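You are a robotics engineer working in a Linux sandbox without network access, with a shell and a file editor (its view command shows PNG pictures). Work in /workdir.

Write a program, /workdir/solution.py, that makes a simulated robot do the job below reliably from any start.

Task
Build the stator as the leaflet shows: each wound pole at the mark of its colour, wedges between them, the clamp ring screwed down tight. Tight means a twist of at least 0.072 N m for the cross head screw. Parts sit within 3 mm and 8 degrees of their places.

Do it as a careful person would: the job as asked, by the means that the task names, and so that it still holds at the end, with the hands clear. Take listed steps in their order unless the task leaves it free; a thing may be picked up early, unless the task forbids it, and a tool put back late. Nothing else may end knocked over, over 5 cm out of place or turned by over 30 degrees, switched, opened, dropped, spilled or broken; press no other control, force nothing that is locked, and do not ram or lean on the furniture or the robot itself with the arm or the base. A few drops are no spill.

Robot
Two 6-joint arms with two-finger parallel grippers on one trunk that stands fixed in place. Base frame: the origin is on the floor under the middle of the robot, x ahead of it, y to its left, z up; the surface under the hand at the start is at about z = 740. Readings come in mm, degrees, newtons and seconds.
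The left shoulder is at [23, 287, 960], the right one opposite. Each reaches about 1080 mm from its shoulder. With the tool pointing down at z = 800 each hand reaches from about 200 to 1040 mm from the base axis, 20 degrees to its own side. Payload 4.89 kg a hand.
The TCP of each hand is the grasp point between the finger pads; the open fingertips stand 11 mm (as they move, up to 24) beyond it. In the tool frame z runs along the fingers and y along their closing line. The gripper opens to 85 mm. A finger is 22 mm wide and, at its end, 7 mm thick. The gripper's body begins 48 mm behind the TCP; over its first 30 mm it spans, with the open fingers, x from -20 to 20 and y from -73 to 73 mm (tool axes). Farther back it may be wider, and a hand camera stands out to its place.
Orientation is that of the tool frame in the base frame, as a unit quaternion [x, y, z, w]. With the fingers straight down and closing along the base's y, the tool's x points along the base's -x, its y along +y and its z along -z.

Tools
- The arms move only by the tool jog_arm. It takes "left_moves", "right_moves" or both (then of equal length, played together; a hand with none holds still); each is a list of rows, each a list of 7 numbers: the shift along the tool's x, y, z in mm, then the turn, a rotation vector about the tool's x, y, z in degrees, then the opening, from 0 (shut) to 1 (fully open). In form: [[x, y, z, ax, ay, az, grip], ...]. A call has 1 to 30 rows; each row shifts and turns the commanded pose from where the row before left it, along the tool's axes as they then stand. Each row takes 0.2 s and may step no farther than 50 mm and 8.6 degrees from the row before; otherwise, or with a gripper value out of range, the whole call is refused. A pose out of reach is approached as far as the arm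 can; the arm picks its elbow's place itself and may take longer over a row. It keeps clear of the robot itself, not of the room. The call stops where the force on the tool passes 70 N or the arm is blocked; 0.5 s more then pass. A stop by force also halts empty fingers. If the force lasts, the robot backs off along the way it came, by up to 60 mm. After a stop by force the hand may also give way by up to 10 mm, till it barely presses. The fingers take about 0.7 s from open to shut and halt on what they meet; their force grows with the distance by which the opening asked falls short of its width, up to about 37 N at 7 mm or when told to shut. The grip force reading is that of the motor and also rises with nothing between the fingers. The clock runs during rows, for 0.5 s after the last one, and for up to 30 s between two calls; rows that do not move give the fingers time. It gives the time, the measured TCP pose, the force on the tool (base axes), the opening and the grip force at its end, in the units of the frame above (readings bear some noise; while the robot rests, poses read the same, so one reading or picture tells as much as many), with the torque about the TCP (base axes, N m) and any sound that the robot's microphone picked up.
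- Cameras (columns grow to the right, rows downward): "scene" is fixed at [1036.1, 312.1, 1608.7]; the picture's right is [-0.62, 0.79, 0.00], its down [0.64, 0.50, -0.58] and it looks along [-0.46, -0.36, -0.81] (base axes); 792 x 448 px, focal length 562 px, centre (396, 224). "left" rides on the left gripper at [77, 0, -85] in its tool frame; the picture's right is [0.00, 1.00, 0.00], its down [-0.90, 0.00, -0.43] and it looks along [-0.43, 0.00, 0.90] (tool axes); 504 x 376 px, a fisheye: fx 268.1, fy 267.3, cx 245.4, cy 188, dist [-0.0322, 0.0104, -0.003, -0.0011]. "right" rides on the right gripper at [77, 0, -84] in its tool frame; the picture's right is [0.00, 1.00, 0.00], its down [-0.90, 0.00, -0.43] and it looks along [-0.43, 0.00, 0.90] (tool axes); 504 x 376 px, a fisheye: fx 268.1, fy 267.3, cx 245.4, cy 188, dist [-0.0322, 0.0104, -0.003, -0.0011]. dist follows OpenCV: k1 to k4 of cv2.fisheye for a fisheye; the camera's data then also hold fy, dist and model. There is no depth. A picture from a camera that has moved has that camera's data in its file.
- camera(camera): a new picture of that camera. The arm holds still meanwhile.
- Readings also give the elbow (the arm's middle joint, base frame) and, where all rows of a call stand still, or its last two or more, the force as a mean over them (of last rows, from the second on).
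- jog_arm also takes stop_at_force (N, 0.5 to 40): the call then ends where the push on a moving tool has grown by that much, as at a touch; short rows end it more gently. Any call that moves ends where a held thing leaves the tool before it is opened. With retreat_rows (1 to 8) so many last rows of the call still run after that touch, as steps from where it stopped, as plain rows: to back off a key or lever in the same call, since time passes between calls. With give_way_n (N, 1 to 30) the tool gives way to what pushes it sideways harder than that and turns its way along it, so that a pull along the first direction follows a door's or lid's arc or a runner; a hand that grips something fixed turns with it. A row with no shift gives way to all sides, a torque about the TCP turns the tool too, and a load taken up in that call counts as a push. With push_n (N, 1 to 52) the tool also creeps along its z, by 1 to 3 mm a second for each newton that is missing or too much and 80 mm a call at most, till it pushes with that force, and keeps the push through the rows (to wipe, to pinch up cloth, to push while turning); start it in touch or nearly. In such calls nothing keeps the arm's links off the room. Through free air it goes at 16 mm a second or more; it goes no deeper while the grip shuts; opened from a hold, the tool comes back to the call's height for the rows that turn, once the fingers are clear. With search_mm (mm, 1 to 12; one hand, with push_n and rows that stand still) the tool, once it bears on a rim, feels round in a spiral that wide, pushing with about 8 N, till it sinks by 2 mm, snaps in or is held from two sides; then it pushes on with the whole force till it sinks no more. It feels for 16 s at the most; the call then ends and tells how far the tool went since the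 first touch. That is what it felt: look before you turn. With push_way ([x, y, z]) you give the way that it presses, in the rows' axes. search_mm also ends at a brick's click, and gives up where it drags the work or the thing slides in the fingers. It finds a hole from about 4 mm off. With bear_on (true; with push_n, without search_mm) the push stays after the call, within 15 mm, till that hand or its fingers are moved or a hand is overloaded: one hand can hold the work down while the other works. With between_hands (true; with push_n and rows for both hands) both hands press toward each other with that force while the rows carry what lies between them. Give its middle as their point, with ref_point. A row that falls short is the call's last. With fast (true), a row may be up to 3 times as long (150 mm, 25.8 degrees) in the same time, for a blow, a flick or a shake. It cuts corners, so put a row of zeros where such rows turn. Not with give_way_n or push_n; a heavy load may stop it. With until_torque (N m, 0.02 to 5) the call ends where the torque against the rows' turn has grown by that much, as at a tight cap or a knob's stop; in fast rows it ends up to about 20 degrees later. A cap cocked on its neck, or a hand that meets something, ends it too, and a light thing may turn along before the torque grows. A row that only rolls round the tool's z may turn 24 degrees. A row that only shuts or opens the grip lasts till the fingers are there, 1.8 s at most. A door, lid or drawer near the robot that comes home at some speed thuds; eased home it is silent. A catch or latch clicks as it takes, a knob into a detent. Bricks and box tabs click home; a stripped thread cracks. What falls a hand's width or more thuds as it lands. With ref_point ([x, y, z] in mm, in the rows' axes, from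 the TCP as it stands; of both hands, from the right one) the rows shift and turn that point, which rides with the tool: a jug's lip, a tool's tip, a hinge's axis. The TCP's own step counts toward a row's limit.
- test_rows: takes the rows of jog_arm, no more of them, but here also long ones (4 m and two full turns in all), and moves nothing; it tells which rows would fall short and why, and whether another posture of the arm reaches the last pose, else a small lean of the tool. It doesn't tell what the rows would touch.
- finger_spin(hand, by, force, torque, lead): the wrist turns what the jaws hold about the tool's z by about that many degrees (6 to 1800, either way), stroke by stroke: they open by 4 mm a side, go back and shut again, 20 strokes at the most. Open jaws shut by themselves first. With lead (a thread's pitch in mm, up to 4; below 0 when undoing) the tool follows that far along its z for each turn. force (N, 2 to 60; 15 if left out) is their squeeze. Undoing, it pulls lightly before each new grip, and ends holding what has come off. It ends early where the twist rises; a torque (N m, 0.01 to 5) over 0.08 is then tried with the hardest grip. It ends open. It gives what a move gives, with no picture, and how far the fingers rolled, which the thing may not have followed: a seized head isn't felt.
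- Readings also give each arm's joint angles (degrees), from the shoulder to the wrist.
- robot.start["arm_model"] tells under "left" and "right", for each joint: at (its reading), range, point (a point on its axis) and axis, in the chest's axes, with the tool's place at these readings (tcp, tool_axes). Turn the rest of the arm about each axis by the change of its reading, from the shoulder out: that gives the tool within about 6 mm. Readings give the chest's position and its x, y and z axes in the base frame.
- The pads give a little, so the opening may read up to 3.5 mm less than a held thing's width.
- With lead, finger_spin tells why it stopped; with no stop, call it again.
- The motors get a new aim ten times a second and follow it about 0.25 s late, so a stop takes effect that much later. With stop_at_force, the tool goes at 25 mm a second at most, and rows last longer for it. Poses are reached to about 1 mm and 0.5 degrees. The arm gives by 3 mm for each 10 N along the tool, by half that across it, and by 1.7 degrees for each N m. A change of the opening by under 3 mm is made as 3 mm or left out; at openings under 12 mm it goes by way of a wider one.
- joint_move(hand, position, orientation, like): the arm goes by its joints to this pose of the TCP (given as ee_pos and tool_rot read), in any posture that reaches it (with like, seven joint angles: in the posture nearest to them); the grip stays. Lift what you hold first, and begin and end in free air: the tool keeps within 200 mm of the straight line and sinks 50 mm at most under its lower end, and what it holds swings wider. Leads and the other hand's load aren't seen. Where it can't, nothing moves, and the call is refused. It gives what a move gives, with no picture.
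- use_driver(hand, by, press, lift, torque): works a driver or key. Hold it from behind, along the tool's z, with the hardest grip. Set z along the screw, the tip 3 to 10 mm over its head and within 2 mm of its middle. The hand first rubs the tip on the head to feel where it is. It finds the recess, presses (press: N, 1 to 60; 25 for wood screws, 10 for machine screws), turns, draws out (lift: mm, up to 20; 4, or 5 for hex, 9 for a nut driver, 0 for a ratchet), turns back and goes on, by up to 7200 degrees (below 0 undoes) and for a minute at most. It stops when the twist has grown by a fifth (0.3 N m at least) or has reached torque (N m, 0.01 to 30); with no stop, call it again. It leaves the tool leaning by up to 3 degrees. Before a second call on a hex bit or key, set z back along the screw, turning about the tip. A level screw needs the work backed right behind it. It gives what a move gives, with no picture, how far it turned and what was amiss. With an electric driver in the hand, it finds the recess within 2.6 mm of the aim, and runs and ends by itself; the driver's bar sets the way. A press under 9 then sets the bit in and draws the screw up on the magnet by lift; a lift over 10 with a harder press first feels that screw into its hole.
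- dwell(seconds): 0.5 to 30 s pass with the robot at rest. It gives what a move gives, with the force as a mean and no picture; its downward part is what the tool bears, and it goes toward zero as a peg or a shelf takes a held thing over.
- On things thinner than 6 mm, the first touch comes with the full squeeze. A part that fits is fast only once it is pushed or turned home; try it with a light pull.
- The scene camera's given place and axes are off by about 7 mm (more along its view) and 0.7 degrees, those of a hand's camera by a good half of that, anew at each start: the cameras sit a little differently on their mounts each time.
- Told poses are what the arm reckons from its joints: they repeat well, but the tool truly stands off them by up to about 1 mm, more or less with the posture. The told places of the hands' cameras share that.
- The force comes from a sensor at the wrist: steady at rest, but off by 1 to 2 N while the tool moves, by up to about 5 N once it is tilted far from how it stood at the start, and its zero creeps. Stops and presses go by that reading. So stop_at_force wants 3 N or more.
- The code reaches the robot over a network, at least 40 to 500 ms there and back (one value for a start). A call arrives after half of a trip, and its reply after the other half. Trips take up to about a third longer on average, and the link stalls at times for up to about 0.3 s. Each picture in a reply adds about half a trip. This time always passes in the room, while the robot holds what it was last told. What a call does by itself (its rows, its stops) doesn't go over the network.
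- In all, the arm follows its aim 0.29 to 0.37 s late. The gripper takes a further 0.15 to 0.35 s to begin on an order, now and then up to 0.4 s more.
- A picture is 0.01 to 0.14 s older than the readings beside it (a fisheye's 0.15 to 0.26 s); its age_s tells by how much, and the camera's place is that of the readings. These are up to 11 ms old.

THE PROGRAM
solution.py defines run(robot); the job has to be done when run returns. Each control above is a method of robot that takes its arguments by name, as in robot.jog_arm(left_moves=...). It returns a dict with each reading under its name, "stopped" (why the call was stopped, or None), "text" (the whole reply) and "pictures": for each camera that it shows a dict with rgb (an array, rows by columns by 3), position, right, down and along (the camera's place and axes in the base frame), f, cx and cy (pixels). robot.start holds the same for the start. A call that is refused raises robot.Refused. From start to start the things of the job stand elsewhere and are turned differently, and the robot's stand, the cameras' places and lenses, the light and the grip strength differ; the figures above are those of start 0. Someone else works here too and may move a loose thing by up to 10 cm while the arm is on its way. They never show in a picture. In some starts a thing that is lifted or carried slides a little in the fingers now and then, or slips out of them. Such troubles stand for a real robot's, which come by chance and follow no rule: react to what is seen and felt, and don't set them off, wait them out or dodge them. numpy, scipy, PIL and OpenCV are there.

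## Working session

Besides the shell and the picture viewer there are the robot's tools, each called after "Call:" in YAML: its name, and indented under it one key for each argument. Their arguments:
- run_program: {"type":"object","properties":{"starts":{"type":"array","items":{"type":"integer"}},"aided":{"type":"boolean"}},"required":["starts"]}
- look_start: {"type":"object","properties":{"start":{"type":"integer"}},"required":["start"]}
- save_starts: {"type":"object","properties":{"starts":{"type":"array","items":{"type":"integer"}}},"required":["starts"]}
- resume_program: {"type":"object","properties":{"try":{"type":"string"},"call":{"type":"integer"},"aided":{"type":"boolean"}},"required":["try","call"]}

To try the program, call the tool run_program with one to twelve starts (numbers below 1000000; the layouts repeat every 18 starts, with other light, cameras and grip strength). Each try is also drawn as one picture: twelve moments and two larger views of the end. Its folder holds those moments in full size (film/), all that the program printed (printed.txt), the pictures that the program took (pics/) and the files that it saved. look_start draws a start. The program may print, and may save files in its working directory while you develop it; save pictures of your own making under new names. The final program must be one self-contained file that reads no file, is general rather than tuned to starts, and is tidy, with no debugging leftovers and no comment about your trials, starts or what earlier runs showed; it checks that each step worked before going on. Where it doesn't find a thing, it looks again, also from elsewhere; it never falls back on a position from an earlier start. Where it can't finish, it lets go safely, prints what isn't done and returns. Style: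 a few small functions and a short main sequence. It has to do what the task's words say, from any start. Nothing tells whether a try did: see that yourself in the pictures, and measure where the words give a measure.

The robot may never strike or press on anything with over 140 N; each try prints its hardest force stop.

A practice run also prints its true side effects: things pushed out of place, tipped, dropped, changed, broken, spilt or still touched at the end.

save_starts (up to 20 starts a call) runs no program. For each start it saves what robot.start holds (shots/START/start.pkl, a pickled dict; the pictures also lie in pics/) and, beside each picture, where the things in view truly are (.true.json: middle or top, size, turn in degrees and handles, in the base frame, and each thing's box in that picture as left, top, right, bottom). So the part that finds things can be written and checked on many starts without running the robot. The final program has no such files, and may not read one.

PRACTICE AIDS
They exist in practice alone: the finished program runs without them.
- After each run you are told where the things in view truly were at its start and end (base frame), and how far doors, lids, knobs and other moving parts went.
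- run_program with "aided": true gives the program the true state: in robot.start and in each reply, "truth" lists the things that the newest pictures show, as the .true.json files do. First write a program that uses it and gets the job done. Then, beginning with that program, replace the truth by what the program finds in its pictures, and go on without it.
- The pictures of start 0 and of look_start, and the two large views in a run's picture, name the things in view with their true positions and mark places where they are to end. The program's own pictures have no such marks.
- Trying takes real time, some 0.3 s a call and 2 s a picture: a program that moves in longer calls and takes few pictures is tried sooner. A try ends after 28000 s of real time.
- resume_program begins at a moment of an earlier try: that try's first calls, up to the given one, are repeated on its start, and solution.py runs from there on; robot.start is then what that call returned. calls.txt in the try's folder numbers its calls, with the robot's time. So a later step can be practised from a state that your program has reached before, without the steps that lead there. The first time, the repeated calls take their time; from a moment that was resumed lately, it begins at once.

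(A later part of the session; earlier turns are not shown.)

```bash
cd /workdir; cat dev/src/70*; cat dev/src/60*
```

```text
# ------------------------------------------------------------------ putting parts in

def approach(bench, thing, choose):
    """Brings a hand before the thing and finds its exact pose; gives the plan chosen from there."""
    kind, viewer = thing.kind, None
    for _ in range(4):
        plan = choose()
        if plan is None:
            raise Failure(f"no hand can take the {kind.name} where it is needed")
        arm, before = plan.arm, backed(thing.pose @ plan.grasp.before, 50)
        way = step_between(arm.pose, before)
        if arm is viewer and norm(way[:3]) < 20 and norm(way[3:]) < 20:
            return plan
        bench.call(arm)
        arm.fingers(plan.grasp.width + kind.play)
        arm.travel(before, bench.relief())
        viewer, views = arm, [arm.look()]
        spans = (3, 3, 0, 0, 0, 3) if thing.lies else (15, 15, 0, 0, 0, kind.turn)
        T, score = fit(thing.looks, thing.pose, views, spans)
        if score < kind.sure or mistaken(Thing(kind, T), views):
            bench.blanks.append(thing.middle)
            raise Failure(f"the {kind.name} is not where it was")
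        thing.pose = T
    return plan


def lift(arm, height):
    """Lifts what the fingers have shut on; if it slides down to hang by its end, lowers it again and tells False."""
    width = arm.width
    arm.line(moved(arm.pose, height * UP), 10)
    if arm.width < 0.82 * width:
        arm.lower(height)
        return False
    return True


def take(thing, plan):
    """Grips the thing and lifts it clear of where it stood."""
    arm, grasp, goal = plan.arm, plan.grasp, thing.pose @ plan.grasp.before
    arm.fingers(grasp.width + thing.kind.play)
    arm.line(backed(goal, 25))
    touched = arm.line(goal, 3, stop_at_force=5)
    if not touched:
        arm.settle(goal)
        if thing.lies and thing.kind in HOLDERS:  # a thin part is taken with the fingertips on the ground
            arm.lower(6, 1)
    if not touched or thing.lies and norm(place(arm.pose) - place(goal)) < 5:
        arm.fingers(0)
        if max(grasp.width - 5, 0.7 * grasp.width) < arm.width < grasp.width + 3:
            arm.thing, arm.held = thing, nudges(step_between(arm.pose, goal) * (1, 0, 1, 0, 1, 0)) @ inv(grasp.after)
            thing.pose = goal @ inv(grasp.after)
            if lift(arm, 80 if thing.kind is DRIVER else 25):
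                return
    arm.fingers(grasp.width + thing.kind.play)
    arm.line(backed(arm.pose, 50))
    raise Failure(f"the fingers got no hold of the {thing.kind.name}")


def see_held(arm):
    """Looks how the thing sits in the fingers; gives the view."""
    view, expected, kind = arm.look(), arm.pose @ arm.held, arm.thing.kind
    pads = pose(apply(arm.pose, (0, 0, finger_length(arm.width) - 6)), heading(arm.pose[:, 1]) - 90)
    if kind is DRIVER:
        shape, near, lead = DRIVER_MARKS, (1, 0.5, 1, 3, 1, 0), 0.005
    else:
        shape, near, lead = kind.shape, (1.5, 1.5, 0, 0, 0, 0), 0.04
    T, best = fit(shape, expected, [view], near, pads)
    centred = nudged(expected, step_between(pads, T @ inv(expected) @ pads) * (0, 1, 0, 1, 0, 0), pads)
    for spans in kind.slides:
        slid, score = fit(shape, centred, [view], spans, pads)
        if score > best + lead:
            T, best = slid, score
    arm.held = inv(arm.pose) @ T
    return view


def seeming_shift(bench, view):
    """How far off the jig stands by this hand's reckoning; the ring, once it is on, stands for it."""
    mark = next((thing for thing in bench.fixed if thing.kind is RING), bench.fixed[0])
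    T, score = fit(mark.kind.shape, mark.pose, [view], (2.5, 2.5, 0, 0, 0, 0))
    shift = place(T) - place(mark.pose)
    return shift if score > 0.42 and norm(shift) < 3.5 else np.zeros(3)


def set_in(bench, arm, goal, descent):
    """Lowers the held thing into its place, trying round about where it catches, and lets go."""
    kind = arm.thing.kind
    arm.travel(moved(goal, descent.entry * UP) @ inv(arm.held), bench.relief(but=arm.thing))
    around = [polar(radius, a) for radius in (1.5, 3) for a in (0, 180, 120, 300, 240, 60)]
    for offset in [0 * UP] if descent.feels else [0 * UP, 0 * UP, *around]:
        view = see_held(arm)
        shift = seeming_shift(bench, view) if gap(place(goal), place(bench.jig)) < 90 else 0
        put = moved(goal, offset + shift) @ inv(arm.held)
        arm.line(moved(put, (descent.bite + 4) * UP))
        arm.settle(moved(put, (descent.bite + 4) * UP))
        arm.lower(descent.bite + 4 - (descent.drop or -3))
        for _ in range(descent.feels):
            if arm.pose[2, 3] - put[2, 3] > descent.caught:
                arm.feel_down()
        if arm.pose[2, 3] - put[2, 3] <= descent.caught:
            arm.thing.pose = goal
            return arm.release(kind.slack)
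        arm.line(moved(arm.pose, (put[2, 3] + descent.entry - arm.pose[2, 3]) * UP), 10)
    raise Failure(f"the {kind.name} does not go in")


def set_down(bench, plan):
    """Sets the held thing on the table, and looks how it has come to rest unless it stands there firmly."""
    thing = plan.arm.thing
    set_in(bench, plan.arm, plan.goal, SET_DOWN)
    if thing.fell and not bench.examine(thing):
        raise Failure(f"the {thing.kind.name} did not stay where it was put")


def put_back(bench, arm):
    thing = arm.thing
    into_holder = DRIVER.descent if thing.kind is DRIVER else PUT_BACK
    set_in(bench, arm, thing.pose, into_holder if thing.kind.stands and not thing.fell else SET_DOWN)


def press_home(arm, thing, over):
    """Feels for the thing's top from so far over it, and presses it down if it stands too high."""
    arm.fingers(0)
    hand = apply(arm.pose, hand_points(0))
    tip = hand[hand[:, 2] < hand[:, 2].min() + 1].mean(0)
    on_top = moved(arm.pose, min(apply(thing.pose, thing.kind.tops) - tip, key=norm))
    arm.line(moved(on_top, over * UP))
    for force in (4, 12, 25):
        arm.lower(arm.pose[2, 3] - on_top[2, 3] + 6, force=force)
        height = arm.pose[2, 3] - on_top[2, 3]
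        if height < 2.5:
            break
    arm.line(moved(on_top, max(30, height + 10) * UP))
    if abs(height) > 3:
        raise Failure(f"the {thing.kind.name} does not sit in its place")


def build_in(bench, arm, goal):
    """Sets the held part into its seat and feels that it is there, also where it has slipped out right over that."""
    thing, over = arm.thing, 22
    try:
        set_in(bench, arm, goal, thing.kind.descent)
    except Failure:
        if arm.thing or gap(place(arm.pose @ arm.held), place(goal)) > 15:
            raise
        arm.line(moved(arm.pose, 25 * UP))
        thing.pose, over = goal, thing.kind.descent.entry
    press_home(arm, thing, over)


def bring(bench, seats, kind):
    """Takes a part to one of the seats, which is then struck off, or to a better place on the table."""
    thing, choose = next_move(bench, kind, sum(seats, []))
    plan = approach(bench, thing, choose)
    bench.blanks.append(thing.middle)
    others = [seat for seat in seats if all(T is not plan.goal for T in seat)]
    take(thing, plan)
    if len(others) == len(seats):
        return set_down(bench, plan)
    build_in(bench, plan.arm, plan.goal)
    seats[:] = others
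    bench.loose.remove(thing)
    bench.fixed.append(thing)


def take_breath(bench, kind):
    """Empties the hands and looks over the table anew."""
    for arm in bench.arms:
        if arm.thing:
            put_back(bench, arm)
    bench.take_stock(bench.survey(), kind)


def persist(bench, kind, step, done):
    """Repeats a step with things of a kind till all is done, and looks again after each failure."""
    failed = False
    for _ in range(4 * kind.count + 20):
        try:
            if failed:
                take_breath(bench, kind)
            if done():
                return
            step()
            failed = False
        except Failure as failure:
            print(f"Looking again: {failure}.")
            failed = True
    raise Failure("too many tries failed")


def install(bench, kind, seats):
    """Fills all the seats with parts of a kind; each seat is a list of like poses in the jig."""
    seats = [[bench.jig @ T for T in seat] for seat in seats]
    persist(bench, kind, lambda: bring(bench, seats, kind), lambda: not seats)

# ------------------------------------------------------------------ the bench

def best_views(shape, T, views, count=2):
    """The nearest views that show most of a thing."""
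    points = apply(T, shape.edges[::4, :3])
    shown = [(view.shows(points).mean(), view) for view in views]
    most = max(share for share, _ in shown)
    views = [view for share, view in shown if share >= 0.75 * most]
    return sorted(views, key=lambda view: norm(place(view.camera) - place(T)))[:count]


def mistaken(thing, views):
    """Whether a pole looks more like one of another colour."""
    def likeness(kind):
        return rating([view.scorer(kind.shape, thing.pose) for view in views], thing.pose[None])[0]

    return thing.kind in POLES.values() and max(POLES.values(), key=likeness) is not thing.kind


def fits_lying(thing, views, lift=0, grain=1.0):
    """For each way that a thing may lie, its best pose near its place, so much over the table, and the rating."""
    span, spot = min(20, thing.looks.edges[:, 2].max() * 0.6), np.r_[thing.middle[:2], TABLE + lift]
    spans = (span, span, 0, 0, 0, 180)
    return [fit(thing.looks, moved(rest, spot), views, spans, grain=grain) for rest in thing.kind.rests]


def locate(guess, views):
    """The pose and rating of a thing near a guess; on the table, where it does not plainly stand, it may lie."""
    fits = [fit(guess.looks, guess.pose, views, (10, 10, 0, 0, 0, guess.kind.turn))]
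    if guess.fell or fits[0][1] < 0.42 and not guess.kind.stands:
        fits += [(T, score - 0.08) for T, score in fits_lying(guess, views)]
    return best_of(fits)


def locate_fallen(guess, views):
    """The pose and rating of a thing that may have fallen: it may lie on something low, or lean on it."""
    kind, fallen = guess.kind, Thing(guess.kind, pose(np.r_[guess.middle[:2], TABLE]))
    shape, fits = fallen.looks, []
    grain = max(1, np.ptp(shape.points, axis=0).max() / 55)
    for lift in (0, 8, 16):
        fits += fits_lying(fallen, views, lift, grain)
    for lift in {0, 8, kind.stands}:
        fits.append(fit(shape, moved(fallen.pose, lift * UP), views, (15, 15, 0, 0, 0, kind.turn), grain=grain))
    starts = [T for T, _ in sorted(fits, key=lambda result: -result[1])[:4]]
    starts += [T @ pose(2 * shape.middle(np.eye(4)), roll=180) for T in starts if kind.rests]
    for start, (lean, doubt) in product(starts, ((0, 0.02), (24, 0.1 if kind is SCREW else 0.06))):
        roll = 0 if len(kind.rests) == 1 and start[2, 2] < 0.9 else lean  # a round thing shows no roll
        pivot = pose(shape.middle(start), heading(start[:3, 2]))
        T, score = fit(shape, start, views, (4, 4, 8, roll, lean, 5), pivot, grain)
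        fits.append((T, score - doubt))
    lifts = [apply(T, shape.points)[:, 2].min() - TABLE for T, _ in fits]
    return best_of((T, score - 0.03 * (lift > 6)) for (T, score), lift in zip(fits, lifts) if lift > -3)


class Bench:
    """The arms, and what is known of the things before them."""

    def __init__(self, robot):
        self.arms = [Arm(robot, "left"), Arm(robot, "right")]
        self.jig, self.driver, self.stand, self.chart = None, None, None, None
        self.fixed, self.loose, self.holders = [], [], []
        self.blanks = []  # places that were tried, and where nothing should be left
        self.surveys, self.tight = 0, 0  # how often the table was looked over, and how many screws are tight

    def relief(self, but=None):
        """What stands in a hand's way; the holders are low, and count only for a thing that lies."""
        holders = self.holders if but and but.lies else []
        return Relief([thing for thing in self.fixed + self.loose + holders if thing is not but])

    def park(self, arm):
        goal = moved(pointing(0), (350, -400 * arm.side, 1150))
        if norm(place(arm.pose) - place(goal)) > 20:
            arm.travel(goal, self.relief())

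    def call(self, arm):
        """Gets the other arm out of this one's way."""
        for other in self.arms:
            if other is not arm and gap(place(other.pose), other.base) > 320:
                self.park(other)

    def survey(self):
        """Pictures of the whole table from above, each time from somewhat other places."""
        views, (dx, dy) = [], ((0, 0), (-50, 70), (20, -70))[self.surveys % 3]
        self.surveys += 1
        for arm in self.arms:
            if self.jig is not None:
                self.call(arm)
            arm.fingers(0)
            for x, tilt in ((850, 15), (700, 0), (480, 0)):
                goal = moved(pointing(0, tilt), (x + dx, -(170 + dy) * arm.side, 1080))
                if arm.reaches(goal):
                    arm.travel(goal, self.relief())
                    views.append(arm.look())
            arm.gains = white_balance([view for view in views if view.arm is arm])
            self.park(arm)
        return views

    def missing(self, kind):
        return kind.count - sum(thing.kind is kind for thing in self.fixed)

    def tries(self, thing):
        """How often a hand has been at the thing's place before."""
        return sum(gap(thing.middle, blank) < 15 for blank in self.blanks)

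    def sightings(self, kind, chart, astray=False):
        """The things of a kind that a chart shows round the jig, the likeliest first."""
        offsets = abs((chart.grid - self.jig[:2, 3]) @ self.jig[:2, :2])
        radii, found, things = norm(offsets, axis=-1), [], []
        searches = [(kind.signs, kind.stands, (offsets.max(-1) > 92) & (radii < WORK), 0)]
        if astray and kind.strays:
            searches.append((kind.strays, 0, (radii > BORE) & (radii < WORK), 0.1))
        for signs, height, within, doubt in searches:
            for point, strength in chart.peaks(signs, kind.count + 3, 16 if kind is SCREW else 26, within):
                thing = Thing(kind, pose(point + height * UP))
                views = best_views(kind.shape, thing.pose, chart.views)
                thing.pose, score = locate(thing, views)
                if score > kind.faint and gap(thing.middle, place(self.jig)) > BORE and not mistaken(thing, views):
                    against = doubt + 0.1 * self.tries(thing) + gap(point, place(self.jig)) / 4000
                    found.append((score + 0.15 * strength - against, thing))
        for _, thing in sorted(found, key=lambda entry: -entry[0]):
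            if all(gap(thing.middle, other.middle) > 15 for other in things):
                things.append(thing)
        return things

    def examine(self, thing):
        """Looks at a thing from all round to find how it lies; tells whether it is there."""
        arm = min(self.arms, key=lambda arm: gap(arm.base, thing.middle))
        views = self.views_round(arm, thing.middle, 70 if thing.kind is SCREW else 120)
        T, score = locate_fallen(thing, views) if views else (None, 0)
        if score > thing.kind.sure and gap(thing.kind.shape.middle(T), place(self.jig)) > BORE:
            thing.pose = T
            return True
        self.blanks.append(thing.middle)
        return False

    def confirmed(self, kind, astray):
        """The sightings of a kind that hold good; what has fallen, or strayed, is examined first."""
        known, things = [thing.middle for thing in (*self.loose, self.driver) if not thing.fell], []
        for thing in self.sightings(kind, self.chart, astray):
            strayed = astray and (self.tries(thing) or all(gap(spot, thing.middle) > 8 for spot in known))
            if not (strayed or thing.fell) or self.examine(thing):
                if all(gap(thing.middle, other.middle) > 10 for other in things):
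                    things.append(thing)
                    yield thing

    def take_stock(self, views, astray=None):
        """Finds all that is not yet built in; things of the kind that is astray are also sought where they fell."""
        self.chart = Chart(views)
        self.loose = [thing for kind in PARTS
                      for thing in islice(self.confirmed(kind, kind is astray), self.missing(kind))]
        self.driver.pose = next(self.confirmed(DRIVER, DRIVER is astray), self.driver).pose

    def find_fixtures(self, views):
        """Finds the jig, the driver and the leaflet, which stands behind the jig; tells whether it did."""
        chart = Chart(views)
        fits = [fit(JIG.shape, pose(point), best_views(JIG.shape, pose(point), views, 1), (20, 20, 0, 0, 0, 180))
                for point, _ in chart.peaks(JIG.signs, 2, 80)]
        jig, score = best_of(fits)
        if score < JIG.sure:
            return False
        self.jig = calibrate(views, jig)
        drivers = self.sightings(DRIVER, chart)
        if not drivers:
            return False
        leaflet = self.jig @ pose((0, -220, 0))
        near = best_views(LEAFLET.shape, leaflet, views, 3)
        for spans, grain in (((150, 150, 0, 0, 0, 20), 5), ((20, 20, 0, 0, 0, 4), 1)):
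            leaflet = fit(LEAFLET.shape, leaflet, near, spans, grain=grain)[0]
        self.driver, self.stand = drivers[0], Thing(STAND, pose(np.r_[place(drivers[0].pose)[:2], TABLE]))
        self.fixed = [Thing(JIG, self.jig), Thing(FENCE, self.jig), Thing(LEAFLET, leaflet), self.driver, self.stand]
        return True

    def views_round(self, arm, centre, distance=120):
        """Pictures of a point with the hand turned three ways."""
        self.call(arm)
        arm.fingers(0)
        relief, outward, views = self.relief(), heading(centre - arm.base), []
        for roll in (-110, 0, 110):
            goals = [pose(centre, outward, -tilt) @ pointing(roll + more) @ pose((-35, 0, -distance - back))
                     for back in (0, 50) for tilt in (0, 10, 20, 30, 45) for more in (0, 25, -25)]
            goals = [T for T in goals if arm.reaches(T, 5) and arm.clearance(T, relief, 0) > 30]
            if goals:
                arm.travel(goals[0], relief)
                views.append(arm.look())
        return views

    def explore(self):
        views = self.survey()
        while not self.find_fixtures(views):
            if self.surveys == 3:
                raise Failure("the jig or the driver was not found")
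            views = self.survey()
        for arm in self.arms:
            views += self.views_round(arm, apply(self.jig, RIM * UP))
        self.jig = self.fixed[0].pose = calibrate(views, self.jig)
        self.blanks = [apply(self.jig, (x, y, 0)) for x in (-82, 82) for y in (-82, 82)]  # the jig's own bolts
        self.take_stock(views)
        self.holders = [Thing(HOLDERS[thing.kind], moved(self.jig, (place(thing.pose) - place(self.jig)) * (1, 1, 0)))
                        for thing in self.loose if thing.kind in HOLDERS]


def calibrate(views, jig):
    """Works out how the cameras sit on the hands from their views of the jig; gives the jig's pose."""
    arms = sorted({view.arm for view in views}, key=lambda arm: arm.name)
    marks = JIG.shape.edges[::6, :3]
    for spans in ((12, 12, 12, 0, 0, 0), (3, 3, 3, 0, 0, 2)):
        sights = []
        for view in views:
            shown = view.shows(apply(jig, marks))
            T, score = fit(JIG.shape, jig, [view], spans) if shown.mean() > 0.7 else (None, 0)
            if score > JIG.sure:
                sights.append((view, marks[shown], view.pixels(marks[shown], T)))

        def errors(x):
            for arm, mount in zip(arms, x[3:].reshape(-1, 6)):
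                arm.mount = nudges(mount)
            T = nudged(jig, (x[0], x[1], 0, 0, 0, x[2]))
            misses = [(view.pixels(points, T) - pixels).ravel() / 3 for view, points, pixels in sights]
            return np.concatenate(misses + [x[3:] / np.tile([4, 4, 6, 0.4, 0.4, 0.4], len(arms))])

        x = least_squares(errors, np.zeros(3 + 6 * len(arms)), loss="soft_l1").x
        errors(x)
        jig = nudged(jig, (x[0], x[1], 0, 0, 0, x[2]))
    return jig


Plan = namedtuple("Plan", "arm grasp goal")


def plans(bench, thing, goals, descent, relief):
    """The ways to take a thing to one of the goals with one grasp, the best first."""
    kind, options = thing.kind, []
    takes = thing.pose @ [grasp.before for grasp in kind.grasps]
    puts = np.array(goals)[None] @ np.array([grasp.after for grasp in kind.grasps])[:, None]
    for arm in bench.arms:
        fits = arm.reaches(takes, 3) & arm.reaches(moved(takes, 25 * UP), 3)
        fits = fits[:, None] & arm.reaches(puts, 3) & arm.reaches(moved(puts, descent.entry * UP), 3)
        now, take, put = (arm.posture(T)[0] for T in (arm.pose, takes, puts))
        turning = abs(take[:, 5] - now[5])[:, None] + abs(put[..., 5] - take[:, None, 5])
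        costs = np.array([grasp.cost for grasp in kind.grasps])[:, None] + turning / 40 + (
            put[..., 1] + take[:, None, 1]) / 100 + 3 * (now[2] > 1100)
        options += [(costs[g, s], Plan(arm, kind.grasps[g], goals[s])) for g, s in zip(*np.nonzero(fits))]
    blocked = set()
    for _, plan in sorted(options, key=lambda option: option[0]):
        put, key = moved(plan.goal @ plan.grasp.after, descent.drop * UP), (plan.arm, id(plan.grasp))
        if key in blocked or not can_take(plan, thing, relief):
            blocked.add(key)
        elif plan.arm.clearance(put, relief, plan.grasp.width + kind.slack) > -0.5:
            yield plan


def can_take(plan, thing, relief):
    way = [backed(thing.pose @ plan.grasp.before, distance) for distance in (0, 25, 50)]
    opening = plan.grasp.width + thing.kind.play
    return all(plan.arm.reaches(T, -1) and plan.arm.clearance(T, relief, opening) > 0.5 for T in way)


def turns(spot, rest=np.eye(4)):
    return [pose(np.r_[spot[:2], TABLE], yaw) @ rest for yaw in range(0, 360, 30)]


def free_stops(bench, thing, rest):
    """For each place round the jig, the roomiest and nearest first, the poses that the thing has room for."""
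    others = KDTree(np.vstack([t.points[:, :2] for t in bench.fixed + bench.loose + bench.holders if t is not thing]))
    bare, roomy = bench.chart.bareness(20), bench.chart.bareness(60)
    spots = [apply(bench.jig, polar(radius, a)) for radius in range(140, 300, 30) for a in range(0, 360, 15)]
    for spot in sorted(spots, key=lambda spot: min(gap(spot, arm.base) for arm in bench.arms) - 800 * roomy(spot)):
        stops = [Thing(thing.kind, T) for T in turns(spot, rest)]
        stops = [stop for stop in stops if bare(stop.points) > 0.8 and others.query(stop.points[::5, :2])[0].min() > 28]
        if stops:
            yield stops


def detour(bench, thing, relief, suits, rest=np.eye(4)):
    """A plan that sets the thing down on the table, in a pose that suits what is to follow."""
    for stops in islice(free_stops(bench, thing, rest), 20):
        goals = [stop.pose for stop in stops if suits(stop)]
        for plan in plans(bench, thing, goals, SET_DOWN, relief) if goals else ():
            return plan
    return None


def lay_anew(bench, thing, relief, suits):
    """A plan that lays a fallen thing on the bare table so that it suits, or else just nearer to the robot."""
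    rests = sorted(thing.kind.rests, key=lambda rest: -rest[2, :3] @ thing.pose[2, :3])[:3]
    ways = (detour(bench, thing, relief, test, rest) for test in (suits, bool) for rest in rests)
    return next(filter(None, ways), None)


def choose_plan(bench, thing, seats):
    """A plan that takes the thing to a seat, or else stands it or turns it on the table so that one will."""
    relief = bench.relief(but=thing)

    def to_seat(thing, most):
        plan = next(plans(bench, thing, seats, thing.kind.descent, relief), None)
        return plan if plan and plan.grasp.cost <= most else None

    def to_stand(thing):
        return next(plans(bench, thing, turns(place(thing.pose)), SET_DOWN, relief), None)

    def to_stop(most):
        return detour(bench, thing, relief, lambda stop: to_seat(stop, most))

    plan = to_seat(thing, 32) or to_stop(20) or to_stop(30) or to_seat(thing, np.inf)
    return plan or (lay_anew(bench, thing, relief, to_stand) if thing.lies else None)


def next_move(bench, kind, seats):
    """A part of this kind that a hand can take, or else a neighbour in its way, and how to plan for it."""
    wanted = [thing for thing in bench.loose if thing.kind is kind]
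    if not wanted:
        raise Failure(f"a {kind.name} was not found")
    for thing in wanted:
        if choose_plan(bench, thing, seats):
            return thing, lambda: choose_plan(bench, thing, seats)
    spot = wanted[0].middle
    bench.blanks.append(spot)
    for thing in sorted(bench.loose, key=lambda other: gap(place(other.pose), spot)):
        def aside():
            return detour(bench, thing, bench.relief(but=thing), lambda stop: gap(place(stop.pose), spot) > 130)

        if thing.kind not in (kind, WEDGE, SCREW) and gap(place(thing.pose), spot) < 120 and aside():
            return thing, aside
    raise Failure(f"no hand can take the {kind.name} where it is needed")
```

```bash
cd /workdir; ls runs | tail -8; ls runs/058_start10015; grep -E 'SLID|FAILURE|END|Traceback|Error|NOTE|STATE' runs/058_start10015/log.txt | cut -c1-220 | tail -32 | head -20
```

```text
057_start9015
058_start10009
058_start10010
058_start10012
058_start10015
058_start10020
058_start10024
058_start10025
calls.txt
film
film.png
fits.pk
log.txt
moves.pk
pics
printed.txt
shots.pk
solution.py
state105.pkl
state131.pkl
state153.pkl
state173.pkl
state199.pkl
state219.pkl
state243.pkl
state263.pkl
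state285.pkl
state309.pkl
state335.pkl
state35.pkl
state356.pkl
state382.pkl
state404.pkl
state425.pkl
state450.pkl
state471.pkl
state61.pkl
state82.pkl
[276 504s] SLID wedge set_in/jog tool [0.1, 0.1, 3.0] base [0.0, 0.1, -3.0] tilt 0 -> 1 at [623.0, -139.0, 833.0] w 14.1
[285 520s] STATE wedge
[309 557s] STATE wedge
[335 596s] STATE wedge
[356 632s] STATE wedge
[382 672s] STATE clamp ring
[404 704s] STATE screw
[425 734s] STATE screw
[450 767s] STATE screw
[471 796s] STATE driver
[1394 2376s] FAILURE the fingers got no hold of the driver
[1489 2522s] FAILURE a screw does not get tight
[1569 2656s] FAILURE a screw does not get tight
[1658 2807s] FAILURE a screw does not get tight
[1690 2869s] FAILURE the driver is not where it was
[1709 2907s] FAILURE the driver is not where it was
[1728 2944s] FAILURE the driver is not where it was
[1747 2979s] FAILURE the driver is not where it was
[1766 3019s] FAILURE the driver is not where it was
[1785 3058s] FAILURE the driver is not where it was
```

```bash
cd /workdir; awk '/^\[13[0-9][0-9] /||/^\[14[0-3][0-9] /' runs/058_start10015/log.txt | grep -v ' mv ' | cut -c1-200 | tail -70
```

```text
[1300 2178s] FIT see_held/see_held driver pic [137] 0.45->0.61 d [-0.7, 0.2, -0.6, 0.0, 1.7, 0.0] at [659.5, -197.1, 814.7] 106 
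[1300 2178s] FIT see_held/see_held driver pic [137] 0.46->0.60 d [-0.8, 0.0, -0.6, 0.0, 1.7, -0.0] at [659.5, -197.2, 814.7] 106 
[1300 2178s] TIP [120.9, 0.6, 134.2] axis [-0.3, 1.7] pad [-4.0, -1.6, 176.2]
[1307 2189s] FIT see_held/see_held driver pic [138] 0.62->0.66 d [-0.1, 0.5, 0.1, -0.1, -0.1, -0.0] at [657.4, -190.8, 815.8] 106 
[1307 2189s] FIT see_held/see_held driver pic [138] 0.65->0.66 d [-0.1, -0.0, 0.1, -0.0, -0.1, -0.0] at [657.4, -190.8, 815.8] 106 
[1307 2189s] TIP [120.7, 0.8, 134.2] axis [-0.3, 1.6] pad [-3.9, -2.2, 176.0]
[1310 2201s] STROKE tip [-1.0, -0.2, -9.3] -> [1.9, -3.0, -9.5]  (129.0, [786.0, 808.0], [4.2, -0.7])
[1313 2208s] FIT see_held/see_held driver pic [139] 0.38->0.56 d [-1.9, 0.0, -0.6, -0.1, 0.1, -0.0] at [658.3, -192.1, 815.3] 106 
[1313 2208s] FIT see_held/see_held driver pic [139] 0.38->0.62 d [-0.2, 0.0, -1.1, 0.0, 2.1, 0.0] at [660.1, -195.8, 815.1] 106 
[1313 2208s] TIP [122.1, 0.6, 133.9] axis [-0.5, 2.0] pad [-4.0, -2.2, 176.8]
[1318 2216s] FIT see_held/see_held driver pic [140] 0.59->0.68 d [0.2, -0.1, 0.4, -0.1, -0.1, 0.0] at [657.5, -190.6, 815.4] 106 
[1318 2216s] FIT see_held/see_held driver pic [140] 0.62->0.68 d [0.3, -0.0, 0.4, 0.0, -0.0, -0.0] at [657.5, -190.6, 815.4] 106 
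[1318 2216s] TIP [121.5, 0.2, 134.0] axis [-0.6, 1.9] pad [-4.2, -2.2, 176.5]
[1325 2225s] FIT see_held/see_held driver pic [141] 0.65->0.65 d [-0.2, -0.1, 0.0, 0.1, -0.2, 0.0] at [657.4, -190.6, 815.1] 106 
[1325 2225s] FIT see_held/see_held driver pic [141] 0.65->0.65 d [-0.2, 0.0, -0.0, -0.0, -0.2, -0.0] at [657.4, -190.6, 815.1] 106 
[1325 2225s] TIP [121.4, 0.3, 134.2] axis [-0.5, 1.8] pad [-4.0, -2.0, 176.5]
[1331 2234s] FIT see_held/see_held driver pic [142] 0.61->0.62 d [0.1, 0.1, -0.1, -0.0, 0.0, -0.0] at [658.5, -191.7, 815.1] 106 
[1331 2234s] FIT see_held/see_held driver pic [142] 0.61->0.62 d [0.1, 0.0, -0.1, 0.0, 0.0, 0.0] at [658.5, -191.7, 815.1] 106 
[1331 2234s] TIP [121.4, 0.2, 134.4] axis [-0.5, 1.8] pad [-4.0, -2.1, 176.6]
[1335 2245s] STROKE tip [-0.6, 0.9, -2.3] -> [2.5, -2.5, -5.9]  (178.0, [786.0, 806.0], [4.2, 0.3])
[1338 2252s] FIT see_held/see_held driver pic [143] 0.19->0.27 d [0.4, -0.1, 1.5, -0.3, 0.8, 0.0] at [659.7, -191.7, 816.5] 105 
[1338 2252s] FIT see_held/see_held driver pic [143] 0.20->0.64 d [-0.8, 0.0, -4.3, -0.0, 1.7, 0.0] at [661.4, -195.1, 810.8] 105 
[1338 2252s] TIP [124.3, -0.1, 137.2] axis [-0.6, 1.6] pad [-3.6, -2.0, 180.7]
[1347 2264s] FIT see_held/see_held driver pic [144] 0.61->0.63 d [-0.2, 0.1, -0.1, -0.2, -0.3, 0.0] at [656.4, -191.3, 815.5] 106 
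[1347 2264s] FIT see_held/see_held driver pic [144] 0.62->0.63 d [-0.1, -0.0, -0.1, 0.0, -0.2, 0.0] at [656.3, -191.4, 815.5] 106 
[1347 2264s] TIP [123.9, -0.6, 137.7] axis [-0.8, 1.3] pad [-3.2, -2.1, 180.8]
[1350 2275s] STROKE tip [-0.7, 0.9, -9.5] -> [2.0, -3.4, -9.5]  (-178.0, [786.0, 807.0], [4.2, -0.7])
[1353 2282s] FIT see_held/see_held driver pic [145] 0.49->0.64 d [0.1, 0.1, -0.6, -0.2, 2.0, -0.0] at [659.6, -195.3, 814.3] 106 
[1353 2282s] FIT see_held/see_held driver pic [145] 0.51->0.64 d [0.1, -0.0, -0.6, -0.0, 2.0, -0.0] at [659.6, -195.3, 814.3] 106 
[1353 2282s] TIP [125.1, 0.6, 137.1] axis [-0.5, 1.9] pad [-3.6, -2.3, 181.1]
[1357 2294s] STROKE tip [-0.7, 0.4, -5.8] -> [1.9, -2.7, -9.4]  (-145.0, [786.0, 807.0], [4.2, -0.7])
[1360 2301s] FIT see_held/see_held driver pic [146] 0.23->0.30 d [0.1, -1.2, -1.3, 0.3, -0.5, 0.0] at [655.9, -188.6, 813.3] 106 
[1360 2301s] FIT see_held/see_held driver pic [146] 0.26->0.61 d [-0.4, 0.0, -4.3, -0.1, 1.4, -0.0] at [658.7, -193.9, 810.3] 106 
[1360 2301s] TIP [126.7, 0.7, 141.2] axis [-0.0, 1.3] pad [-3.7, -1.1, 185.3]
[1364 2313s] STROKE tip [-0.8, 0.7, -6.3] -> [1.6, -1.3, -9.2]  (-152.0, [786.0, 807.0], [2.2, -1.7])
[1367 2320s] FIT see_held/see_held driver pic [147] 0.46->0.62 d [-0.9, 0.2, -0.3, 0.4, 1.1, 0.0] at [658.3, -195.2, 814.7] 106 
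[1367 2320s] FIT see_held/see_held driver pic [147] 0.50->0.62 d [-0.8, -0.0, -0.3, 0.0, 1.1, -0.0] at [658.2, -195.1, 814.7] 106 
[1367 2320s] TIP [126.9, 1.4, 141.3] axis [0.2, 1.2] pad [-3.0, -1.0, 185.5]
[1371 2331s] STROKE tip [-0.0, 0.0, -2.2] -> [0.9, -3.1, -9.4]  (-147.0, [786.0, 807.0], [3.2, -0.7])
[1374 2338s] FIT see_held/see_held driver pic [148] 0.42->0.60 d [-2.1, 0.4, -0.6, 0.0, 1.2, 0.0] at [660.2, -196.5, 814.3] 106 
[1374 2338s] FIT see_held/see_held driver pic [148] 0.44->0.61 d [-1.0, 0.0, -0.8, -0.0, 1.7, -0.0] at [660.2, -196.6, 814.2] 106 
[1374 2338s] TIP [129.2, 0.7, 139.9] axis [-0.2, 1.7] pad [-2.2, -1.3, 186.0]
[1376 2343s] FIT see_held/see_held driver pic [149] 0.43->0.58 d [0.2, -0.9, -0.2, -0.1, 0.0, -0.0] at [948.5, -174.1, 829.8] 0 
[1376 2343s] FIT see_held/see_held driver pic [149] 0.58->0.58 d [0.1, 0.0, -0.2, 0.0, -0.0, -0.0] at [948.5, -174.1, 829.8] 0 
[1376 2343s] TIP [129.2, -0.5, 140.1] axis [-0.3, 1.7] pad [-2.6, -0.5, 186.2]
[1386 2359s] FIT use_driver/approach driver pic [150] 0.28->0.58 d [4.6, -0.8, 0.0, -0.0, 0.0, -0.0] at [952.4, -174.9, 746.0] 0 
[1387 2359s] FIT use_driver/find_stand driver's stand pic [151] 0.09->0.47 d [-4.8, 0.3, 0.0, 0.0, 0.0, 0.0] at [947.6, -174.5, 740.0] 0 
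[1394 2376s] FAILURE the fingers got no hold of the driver
[1411 2404s] FIT sightings/locate driver pic [155, 152] 0.26->0.47 d [-6.7, 2.6, 0.0, 0.0, 0.0, 0.0] at [947.3, -177.4, 746.0] 0 
[1414 2414s] FIT use_driver/approach driver pic [158] 0.37->0.47 d [0.9, 2.3, 0.0, 0.0, 0.0, 0.0] at [948.3, -175.0, 746.0] 0 
[1415 2414s] FIT use_driver/find_stand driver's stand pic [159] 0.39->0.47 d [-0.6, 0.7, 0.0, 0.0, 0.0, 0.0] at [947.7, -174.3, 740.0] 0 
[1420 2423s] FIT see_held/see_held driver pic [160] 0.39->0.54 d [-2.1, 0.4, -1.2, 0.1, -1.5, -0.0] at [950.4, -174.6, 824.3] 0 
[1420 2423s] FIT see_held/see_held driver pic [160] 0.43->0.58 d [-5.5, 0.0, 0.5, -0.0, -2.4, -0.0] at [949.5, -174.9, 826.1] 0 
[1420 2423s] TIP [114.6, 0.5, 137.5] axis [0.3, -2.5] pad [1.8, -0.1, 174.4]
[1422 2426s] FIT see_held/see_held driver pic [161] 0.58->0.63 d [-0.7, -0.3, 0.0, 0.3, 0.1, 0.0] at [660.2, -189.9, 817.5] 8 
[1422 2426s] FIT see_held/see_held driver pic [161] 0.60->0.63 d [-0.7, 0.0, -0.0, 0.0, 0.1, 0.0] at [660.2, -189.9, 817.5] 8 
[1422 2426s] TIP [115.4, 1.0, 136.8] axis [0.5, -2.3] pad [2.4, 0.4, 174.4]
[1437 2445s] FIT see_held/see_held driver pic [162] 0.55->0.62 d [1.1, 1.0, -0.7, -0.4, 0.4, -0.0] at [659.9, -192.5, 817.4] 105 
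[1437 2445s] FIT see_held/see_held driver pic [162] 0.56->0.61 d [1.1, 0.0, -0.7, 0.0, 0.4, 0.0] at [659.9, -192.5, 817.4] 105 
[1437 2445s] TIP [115.8, 1.0, 137.2] axis [0.1, -2.0] pad [1.4, -0.8, 175.0]
[1437 2445s] FIT drive_screw/seeming_shift clamp ring pic [162] 0.47->0.57 d [-1.2, 0.9, -0.0, 0.0, 0.0, -0.0] at [658.8, -114.9, 788.0] 0 | true clamp rin d[8.2, 13.3, 0.0] yaw -60.0 tilt 0 z [788.0,
```

View /workdir/runs/058_start10015/film.png

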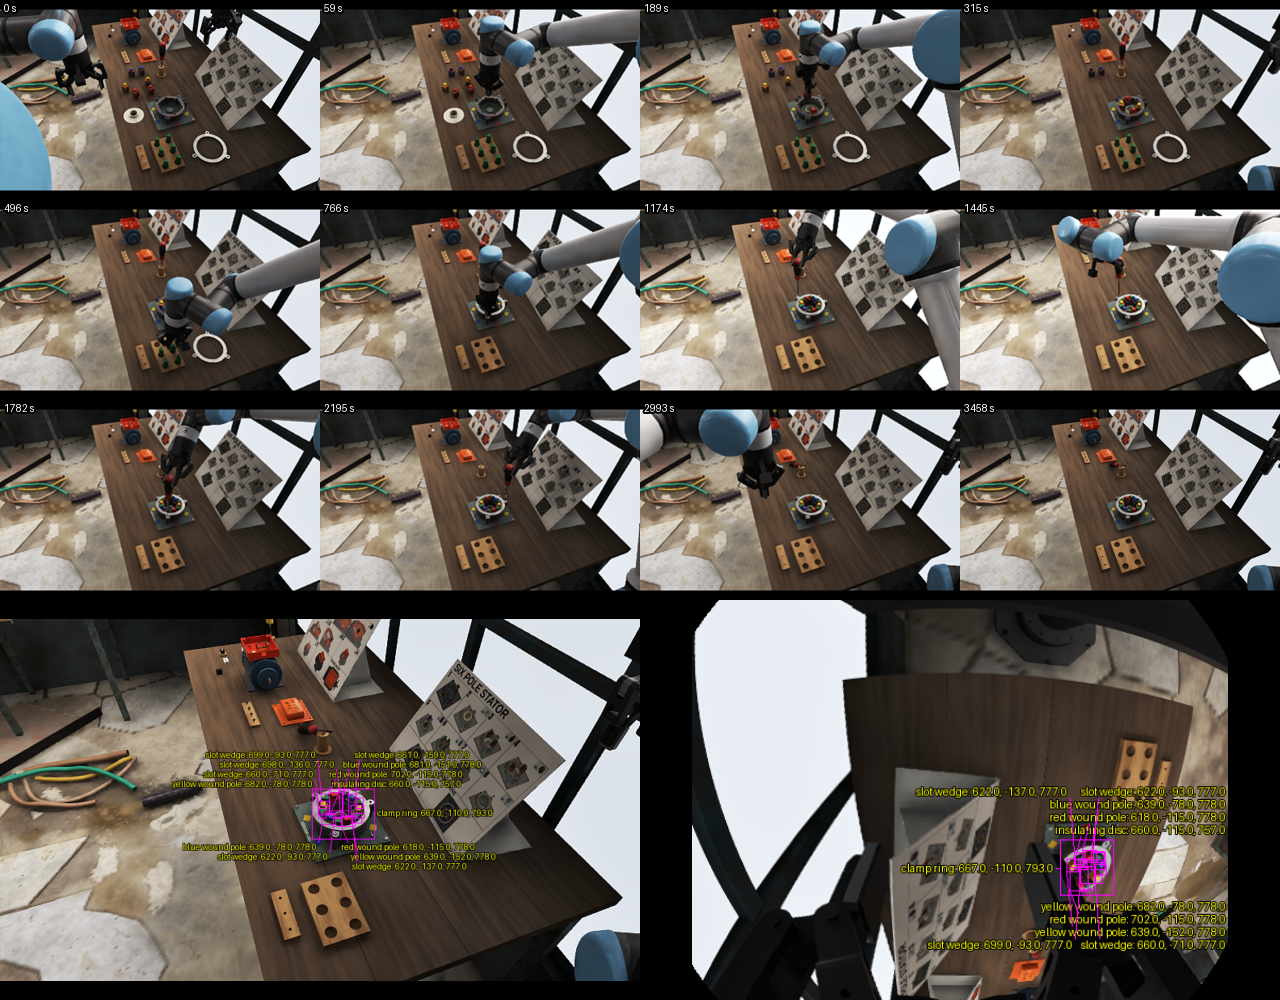

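```bash
cd /workdir; grep -E 'STROKE|FAILURE|SEAT|IDLE' runs/058_start10015/log.txt | awk -F'[][ ]' '$2>780' | cut -c1-170 | head -70
```

```text
[788 1334s] STROKE tip [-0.1, 0.0, 0.3] -> [-0.4, -1.0, -3.1]  False
[810 1363s] STROKE tip [0.2, -0.3, -2.3] -> [-0.1, 0.3, -3.8]  False
[829 1391s] STROKE tip [0.2, -0.6, -3.1] -> [-0.4, 0.8, -4.4]  False
[848 1417s] STROKE tip [0.0, -0.2, -3.1] -> [-0.6, 0.8, -4.5]  False
[867 1444s] STROKE tip [0.4, -0.5, -2.7] -> [-0.0, 0.5, -4.9]  False
[885 1469s] STROKE tip [1.0, -0.0, -3.9] -> [0.0, -0.1, -5.3]  False
[905 1496s] STROKE tip [0.4, -0.9, -1.8] -> [0.6, -0.9, -3.2]  False
[924 1522s] STROKE tip [0.1, -0.9, -3.3] -> [-0.3, 0.9, -6.0]  False
[942 1548s] STROKE tip [-0.2, 0.2, -5.3] -> [1.1, 0.1, -6.7]  False
[963 1577s] STROKE tip [0.4, 0.2, -5.1] -> [1.7, 0.7, -6.5]  False
[982 1604s] STROKE tip [0.4, 0.2, -6.2] -> [1.1, -0.4, -7.3]  False
[1000 1630s] STROKE tip [0.4, -0.0, -6.5] -> [1.5, -0.6, -7.8]  False
[1015 1653s] STROKE tip [0.9, 0.5, -6.6] -> [0.3, 1.0, -7.9] held False
[1055 1715s] IDLE [0.07, 0.09, 0.12, 0.13, 0.09, 0.04, 0.04, -0.04, -0.05, -0.05, 0.01, 0.0, -0.03, -0.02]
[1060 1720s] STROKE tip [-0.1, 0.5, -5.7] -> [0.1, -1.2, -8.7] held False
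[1083 1752s] IDLE [0.11, 0.09, 0.12, 0.13, 0.08, 0.06, 0.03, 0.01, -0.04, -0.04, 0.01, 0.0, 0.0, 0.0]
[1084 1758s] STROKE tip [0.1, -0.6, -2.5] -> [1.1, 1.5, -3.7]  (21.0, [784.0, 802.0], [0.1, 0.0])
[1090 1775s] STROKE tip [-0.2, -0.3, -2.5] -> [1.3, 0.0, -3.8]  (-157.0, [784.0, 802.0], [0.1, 0.0])
[1100 1796s] STROKE tip [-0.4, -0.3, -2.6] -> [1.4, -0.7, -3.5]  (24.0, [784.0, 802.0], [0.1, 0.0])
[1107 1814s] STROKE tip [-0.0, -0.8, -3.4] -> [0.8, 0.4, -4.6]  (-156.0, [783.0, 801.0], [0.1, 0.0])
[1114 1832s] STROKE tip [0.3, -0.9, -4.1] -> [0.9, 0.3, -5.1]  (24.0, [783.0, 801.0], [0.1, 0.0])
[1120 1849s] STROKE tip [-0.4, -0.5, -4.1] -> [0.5, -0.1, -5.3]  (-157.0, [782.0, 800.0], [0.1, 0.0])
[1129 1869s] STROKE tip [-0.1, 0.2, -4.4] -> [1.2, -1.1, -5.7]  (24.0, [782.0, 800.0], [0.1, 0.0])
[1137 1888s] STROKE tip [0.0, -0.7, -5.0] -> [0.9, -0.1, -6.2]  (-156.0, [782.0, 800.0], [0.1, 0.0])
[1147 1910s] STROKE tip [-0.7, 0.2, -4.8] -> [1.4, -2.7, -6.3]  (23.0, [781.0, 799.0], [0.1, 0.0])
[1154 1928s] STROKE tip [0.1, 0.1, -5.8] -> [0.5, -2.1, -6.9]  (-157.0, [781.0, 799.0], [0.1, 0.0])
[1173 1955s] STROKE tip [-0.2, -0.9, -5.9] -> [0.2, -0.5, -7.2]  (22.0, [780.0, 798.0], [0.1, 0.0])
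[1194 1985s] STROKE tip [-0.1, -0.2, -6.7] -> [0.4, -1.1, -8.1]  (-158.0, [780.0, 798.0], [0.1, 0.0])
[1208 2006s] STROKE tip [-0.3, 0.1, -6.9] -> [0.4, 0.0, -8.1] held (118.0, [780.0, 798.0], [0.1, 0.0])
[1216 2019s] STROKE tip [-0.3, -0.3, -7.4] -> [-0.2, 0.2, -8.0] held (104.0, [780.0, 798.0], [0.1, 0.0])
[1239 2052s] IDLE [0.13, 0.15, 0.14, 0.13, 0.11, 0.08, 0.03, -0.01, 0.0, -0.07, -0.03, -0.08, -0.09, -0.08]
[1240 2058s] STROKE tip [0.9, 0.2, -6.6] -> [-0.1, -2.4, -9.8]  (52.0, [787.0, 809.0], [-0.0, 3.7])
[1281 2126s] IDLE [0.14, 0.12, 0.15, 0.12, 0.07, 0.0, 0.03, 0.02, -0.03, -0.08, -0.03, -0.06, -0.06, -0.06]
[1282 2132s] STROKE tip [-1.1, -1.8, -7.9] -> [-0.1, -1.6, -8.4]  (89.0, [787.0, 809.0], [5.2, 3.3])
[1290 2152s] STROKE tip [-1.2, -1.1, -9.3] -> [0.3, -2.9, -8.7]  (118.0, [786.0, 808.0], [4.2, 2.3])
[1297 2172s] STROKE tip [-1.3, -1.0, -9.4] -> [0.8, -2.6, -9.6]  (107.0, [787.0, 807.0], [5.2, 1.3])
[1310 2201s] STROKE tip [-1.0, -0.2, -9.3] -> [1.9, -3.0, -9.5]  (129.0, [786.0, 808.0], [4.2, -0.7])
[1335 2245s] STROKE tip [-0.6, 0.9, -2.3] -> [2.5, -2.5, -5.9]  (178.0, [786.0, 806.0], [4.2, 0.3])
[1350 2275s] STROKE tip [-0.7, 0.9, -9.5] -> [2.0, -3.4, -9.5]  (-178.0, [786.0, 807.0], [4.2, -0.7])
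[1357 2294s] STROKE tip [-0.7, 0.4, -5.8] -> [1.9, -2.7, -9.4]  (-145.0, [786.0, 807.0], [4.2, -0.7])
[1364 2313s] STROKE tip [-0.8, 0.7, -6.3] -> [1.6, -1.3, -9.2]  (-152.0, [786.0, 807.0], [2.2, -1.7])
[1371 2331s] STROKE tip [-0.0, 0.0, -2.2] -> [0.9, -3.1, -9.4]  (-147.0, [786.0, 807.0], [3.2, -0.7])
[1394 2376s] FAILURE the fingers got no hold of the driver
[1440 2452s] IDLE [0.06, 0.09, 0.09, 0.07, 0.05, 0.01, -0.01, -0.04, -0.04, -0.04, -0.04, -0.05, -0.07, -0.02]
[1453 2466s] STROKE tip [-1.2, 1.3, -9.1] -> [1.5, -0.9, -9.5]  (176.0, [787.0, 809.0], [-1.9, -2.1])
[1489 2522s] FAILURE a screw does not get tight
[1569 2656s] FAILURE a screw does not get tight
[1658 2807s] FAILURE a screw does not get tight
[1690 2869s] FAILURE the driver is not where it was
[1709 2907s] FAILURE the driver is not where it was
[1728 2944s] FAILURE the driver is not where it was
[1747 2979s] FAILURE the driver is not where it was
[1766 3019s] FAILURE the driver is not where it was
[1785 3058s] FAILURE the driver is not where it was
[1809 3105s] FAILURE the driver is not where it was
[1828 3144s] FAILURE the driver is not where it was
[1847 3182s] FAILURE the driver is not where it was
[1871 3227s] FAILURE the driver is not where it was
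[1890 3266s] FAILURE the driver is not where it was
[1909 3304s] FAILURE the driver is not where it was
[1928 3339s] FAILURE the driver is not where it was
[1947 3378s] FAILURE the driver is not where it was
[1966 3418s] FAILURE the driver is not where it was
[1985 3454s] FAILURE the driver is not where it was
[1985 3454s] FAILURE too many tries failed
```

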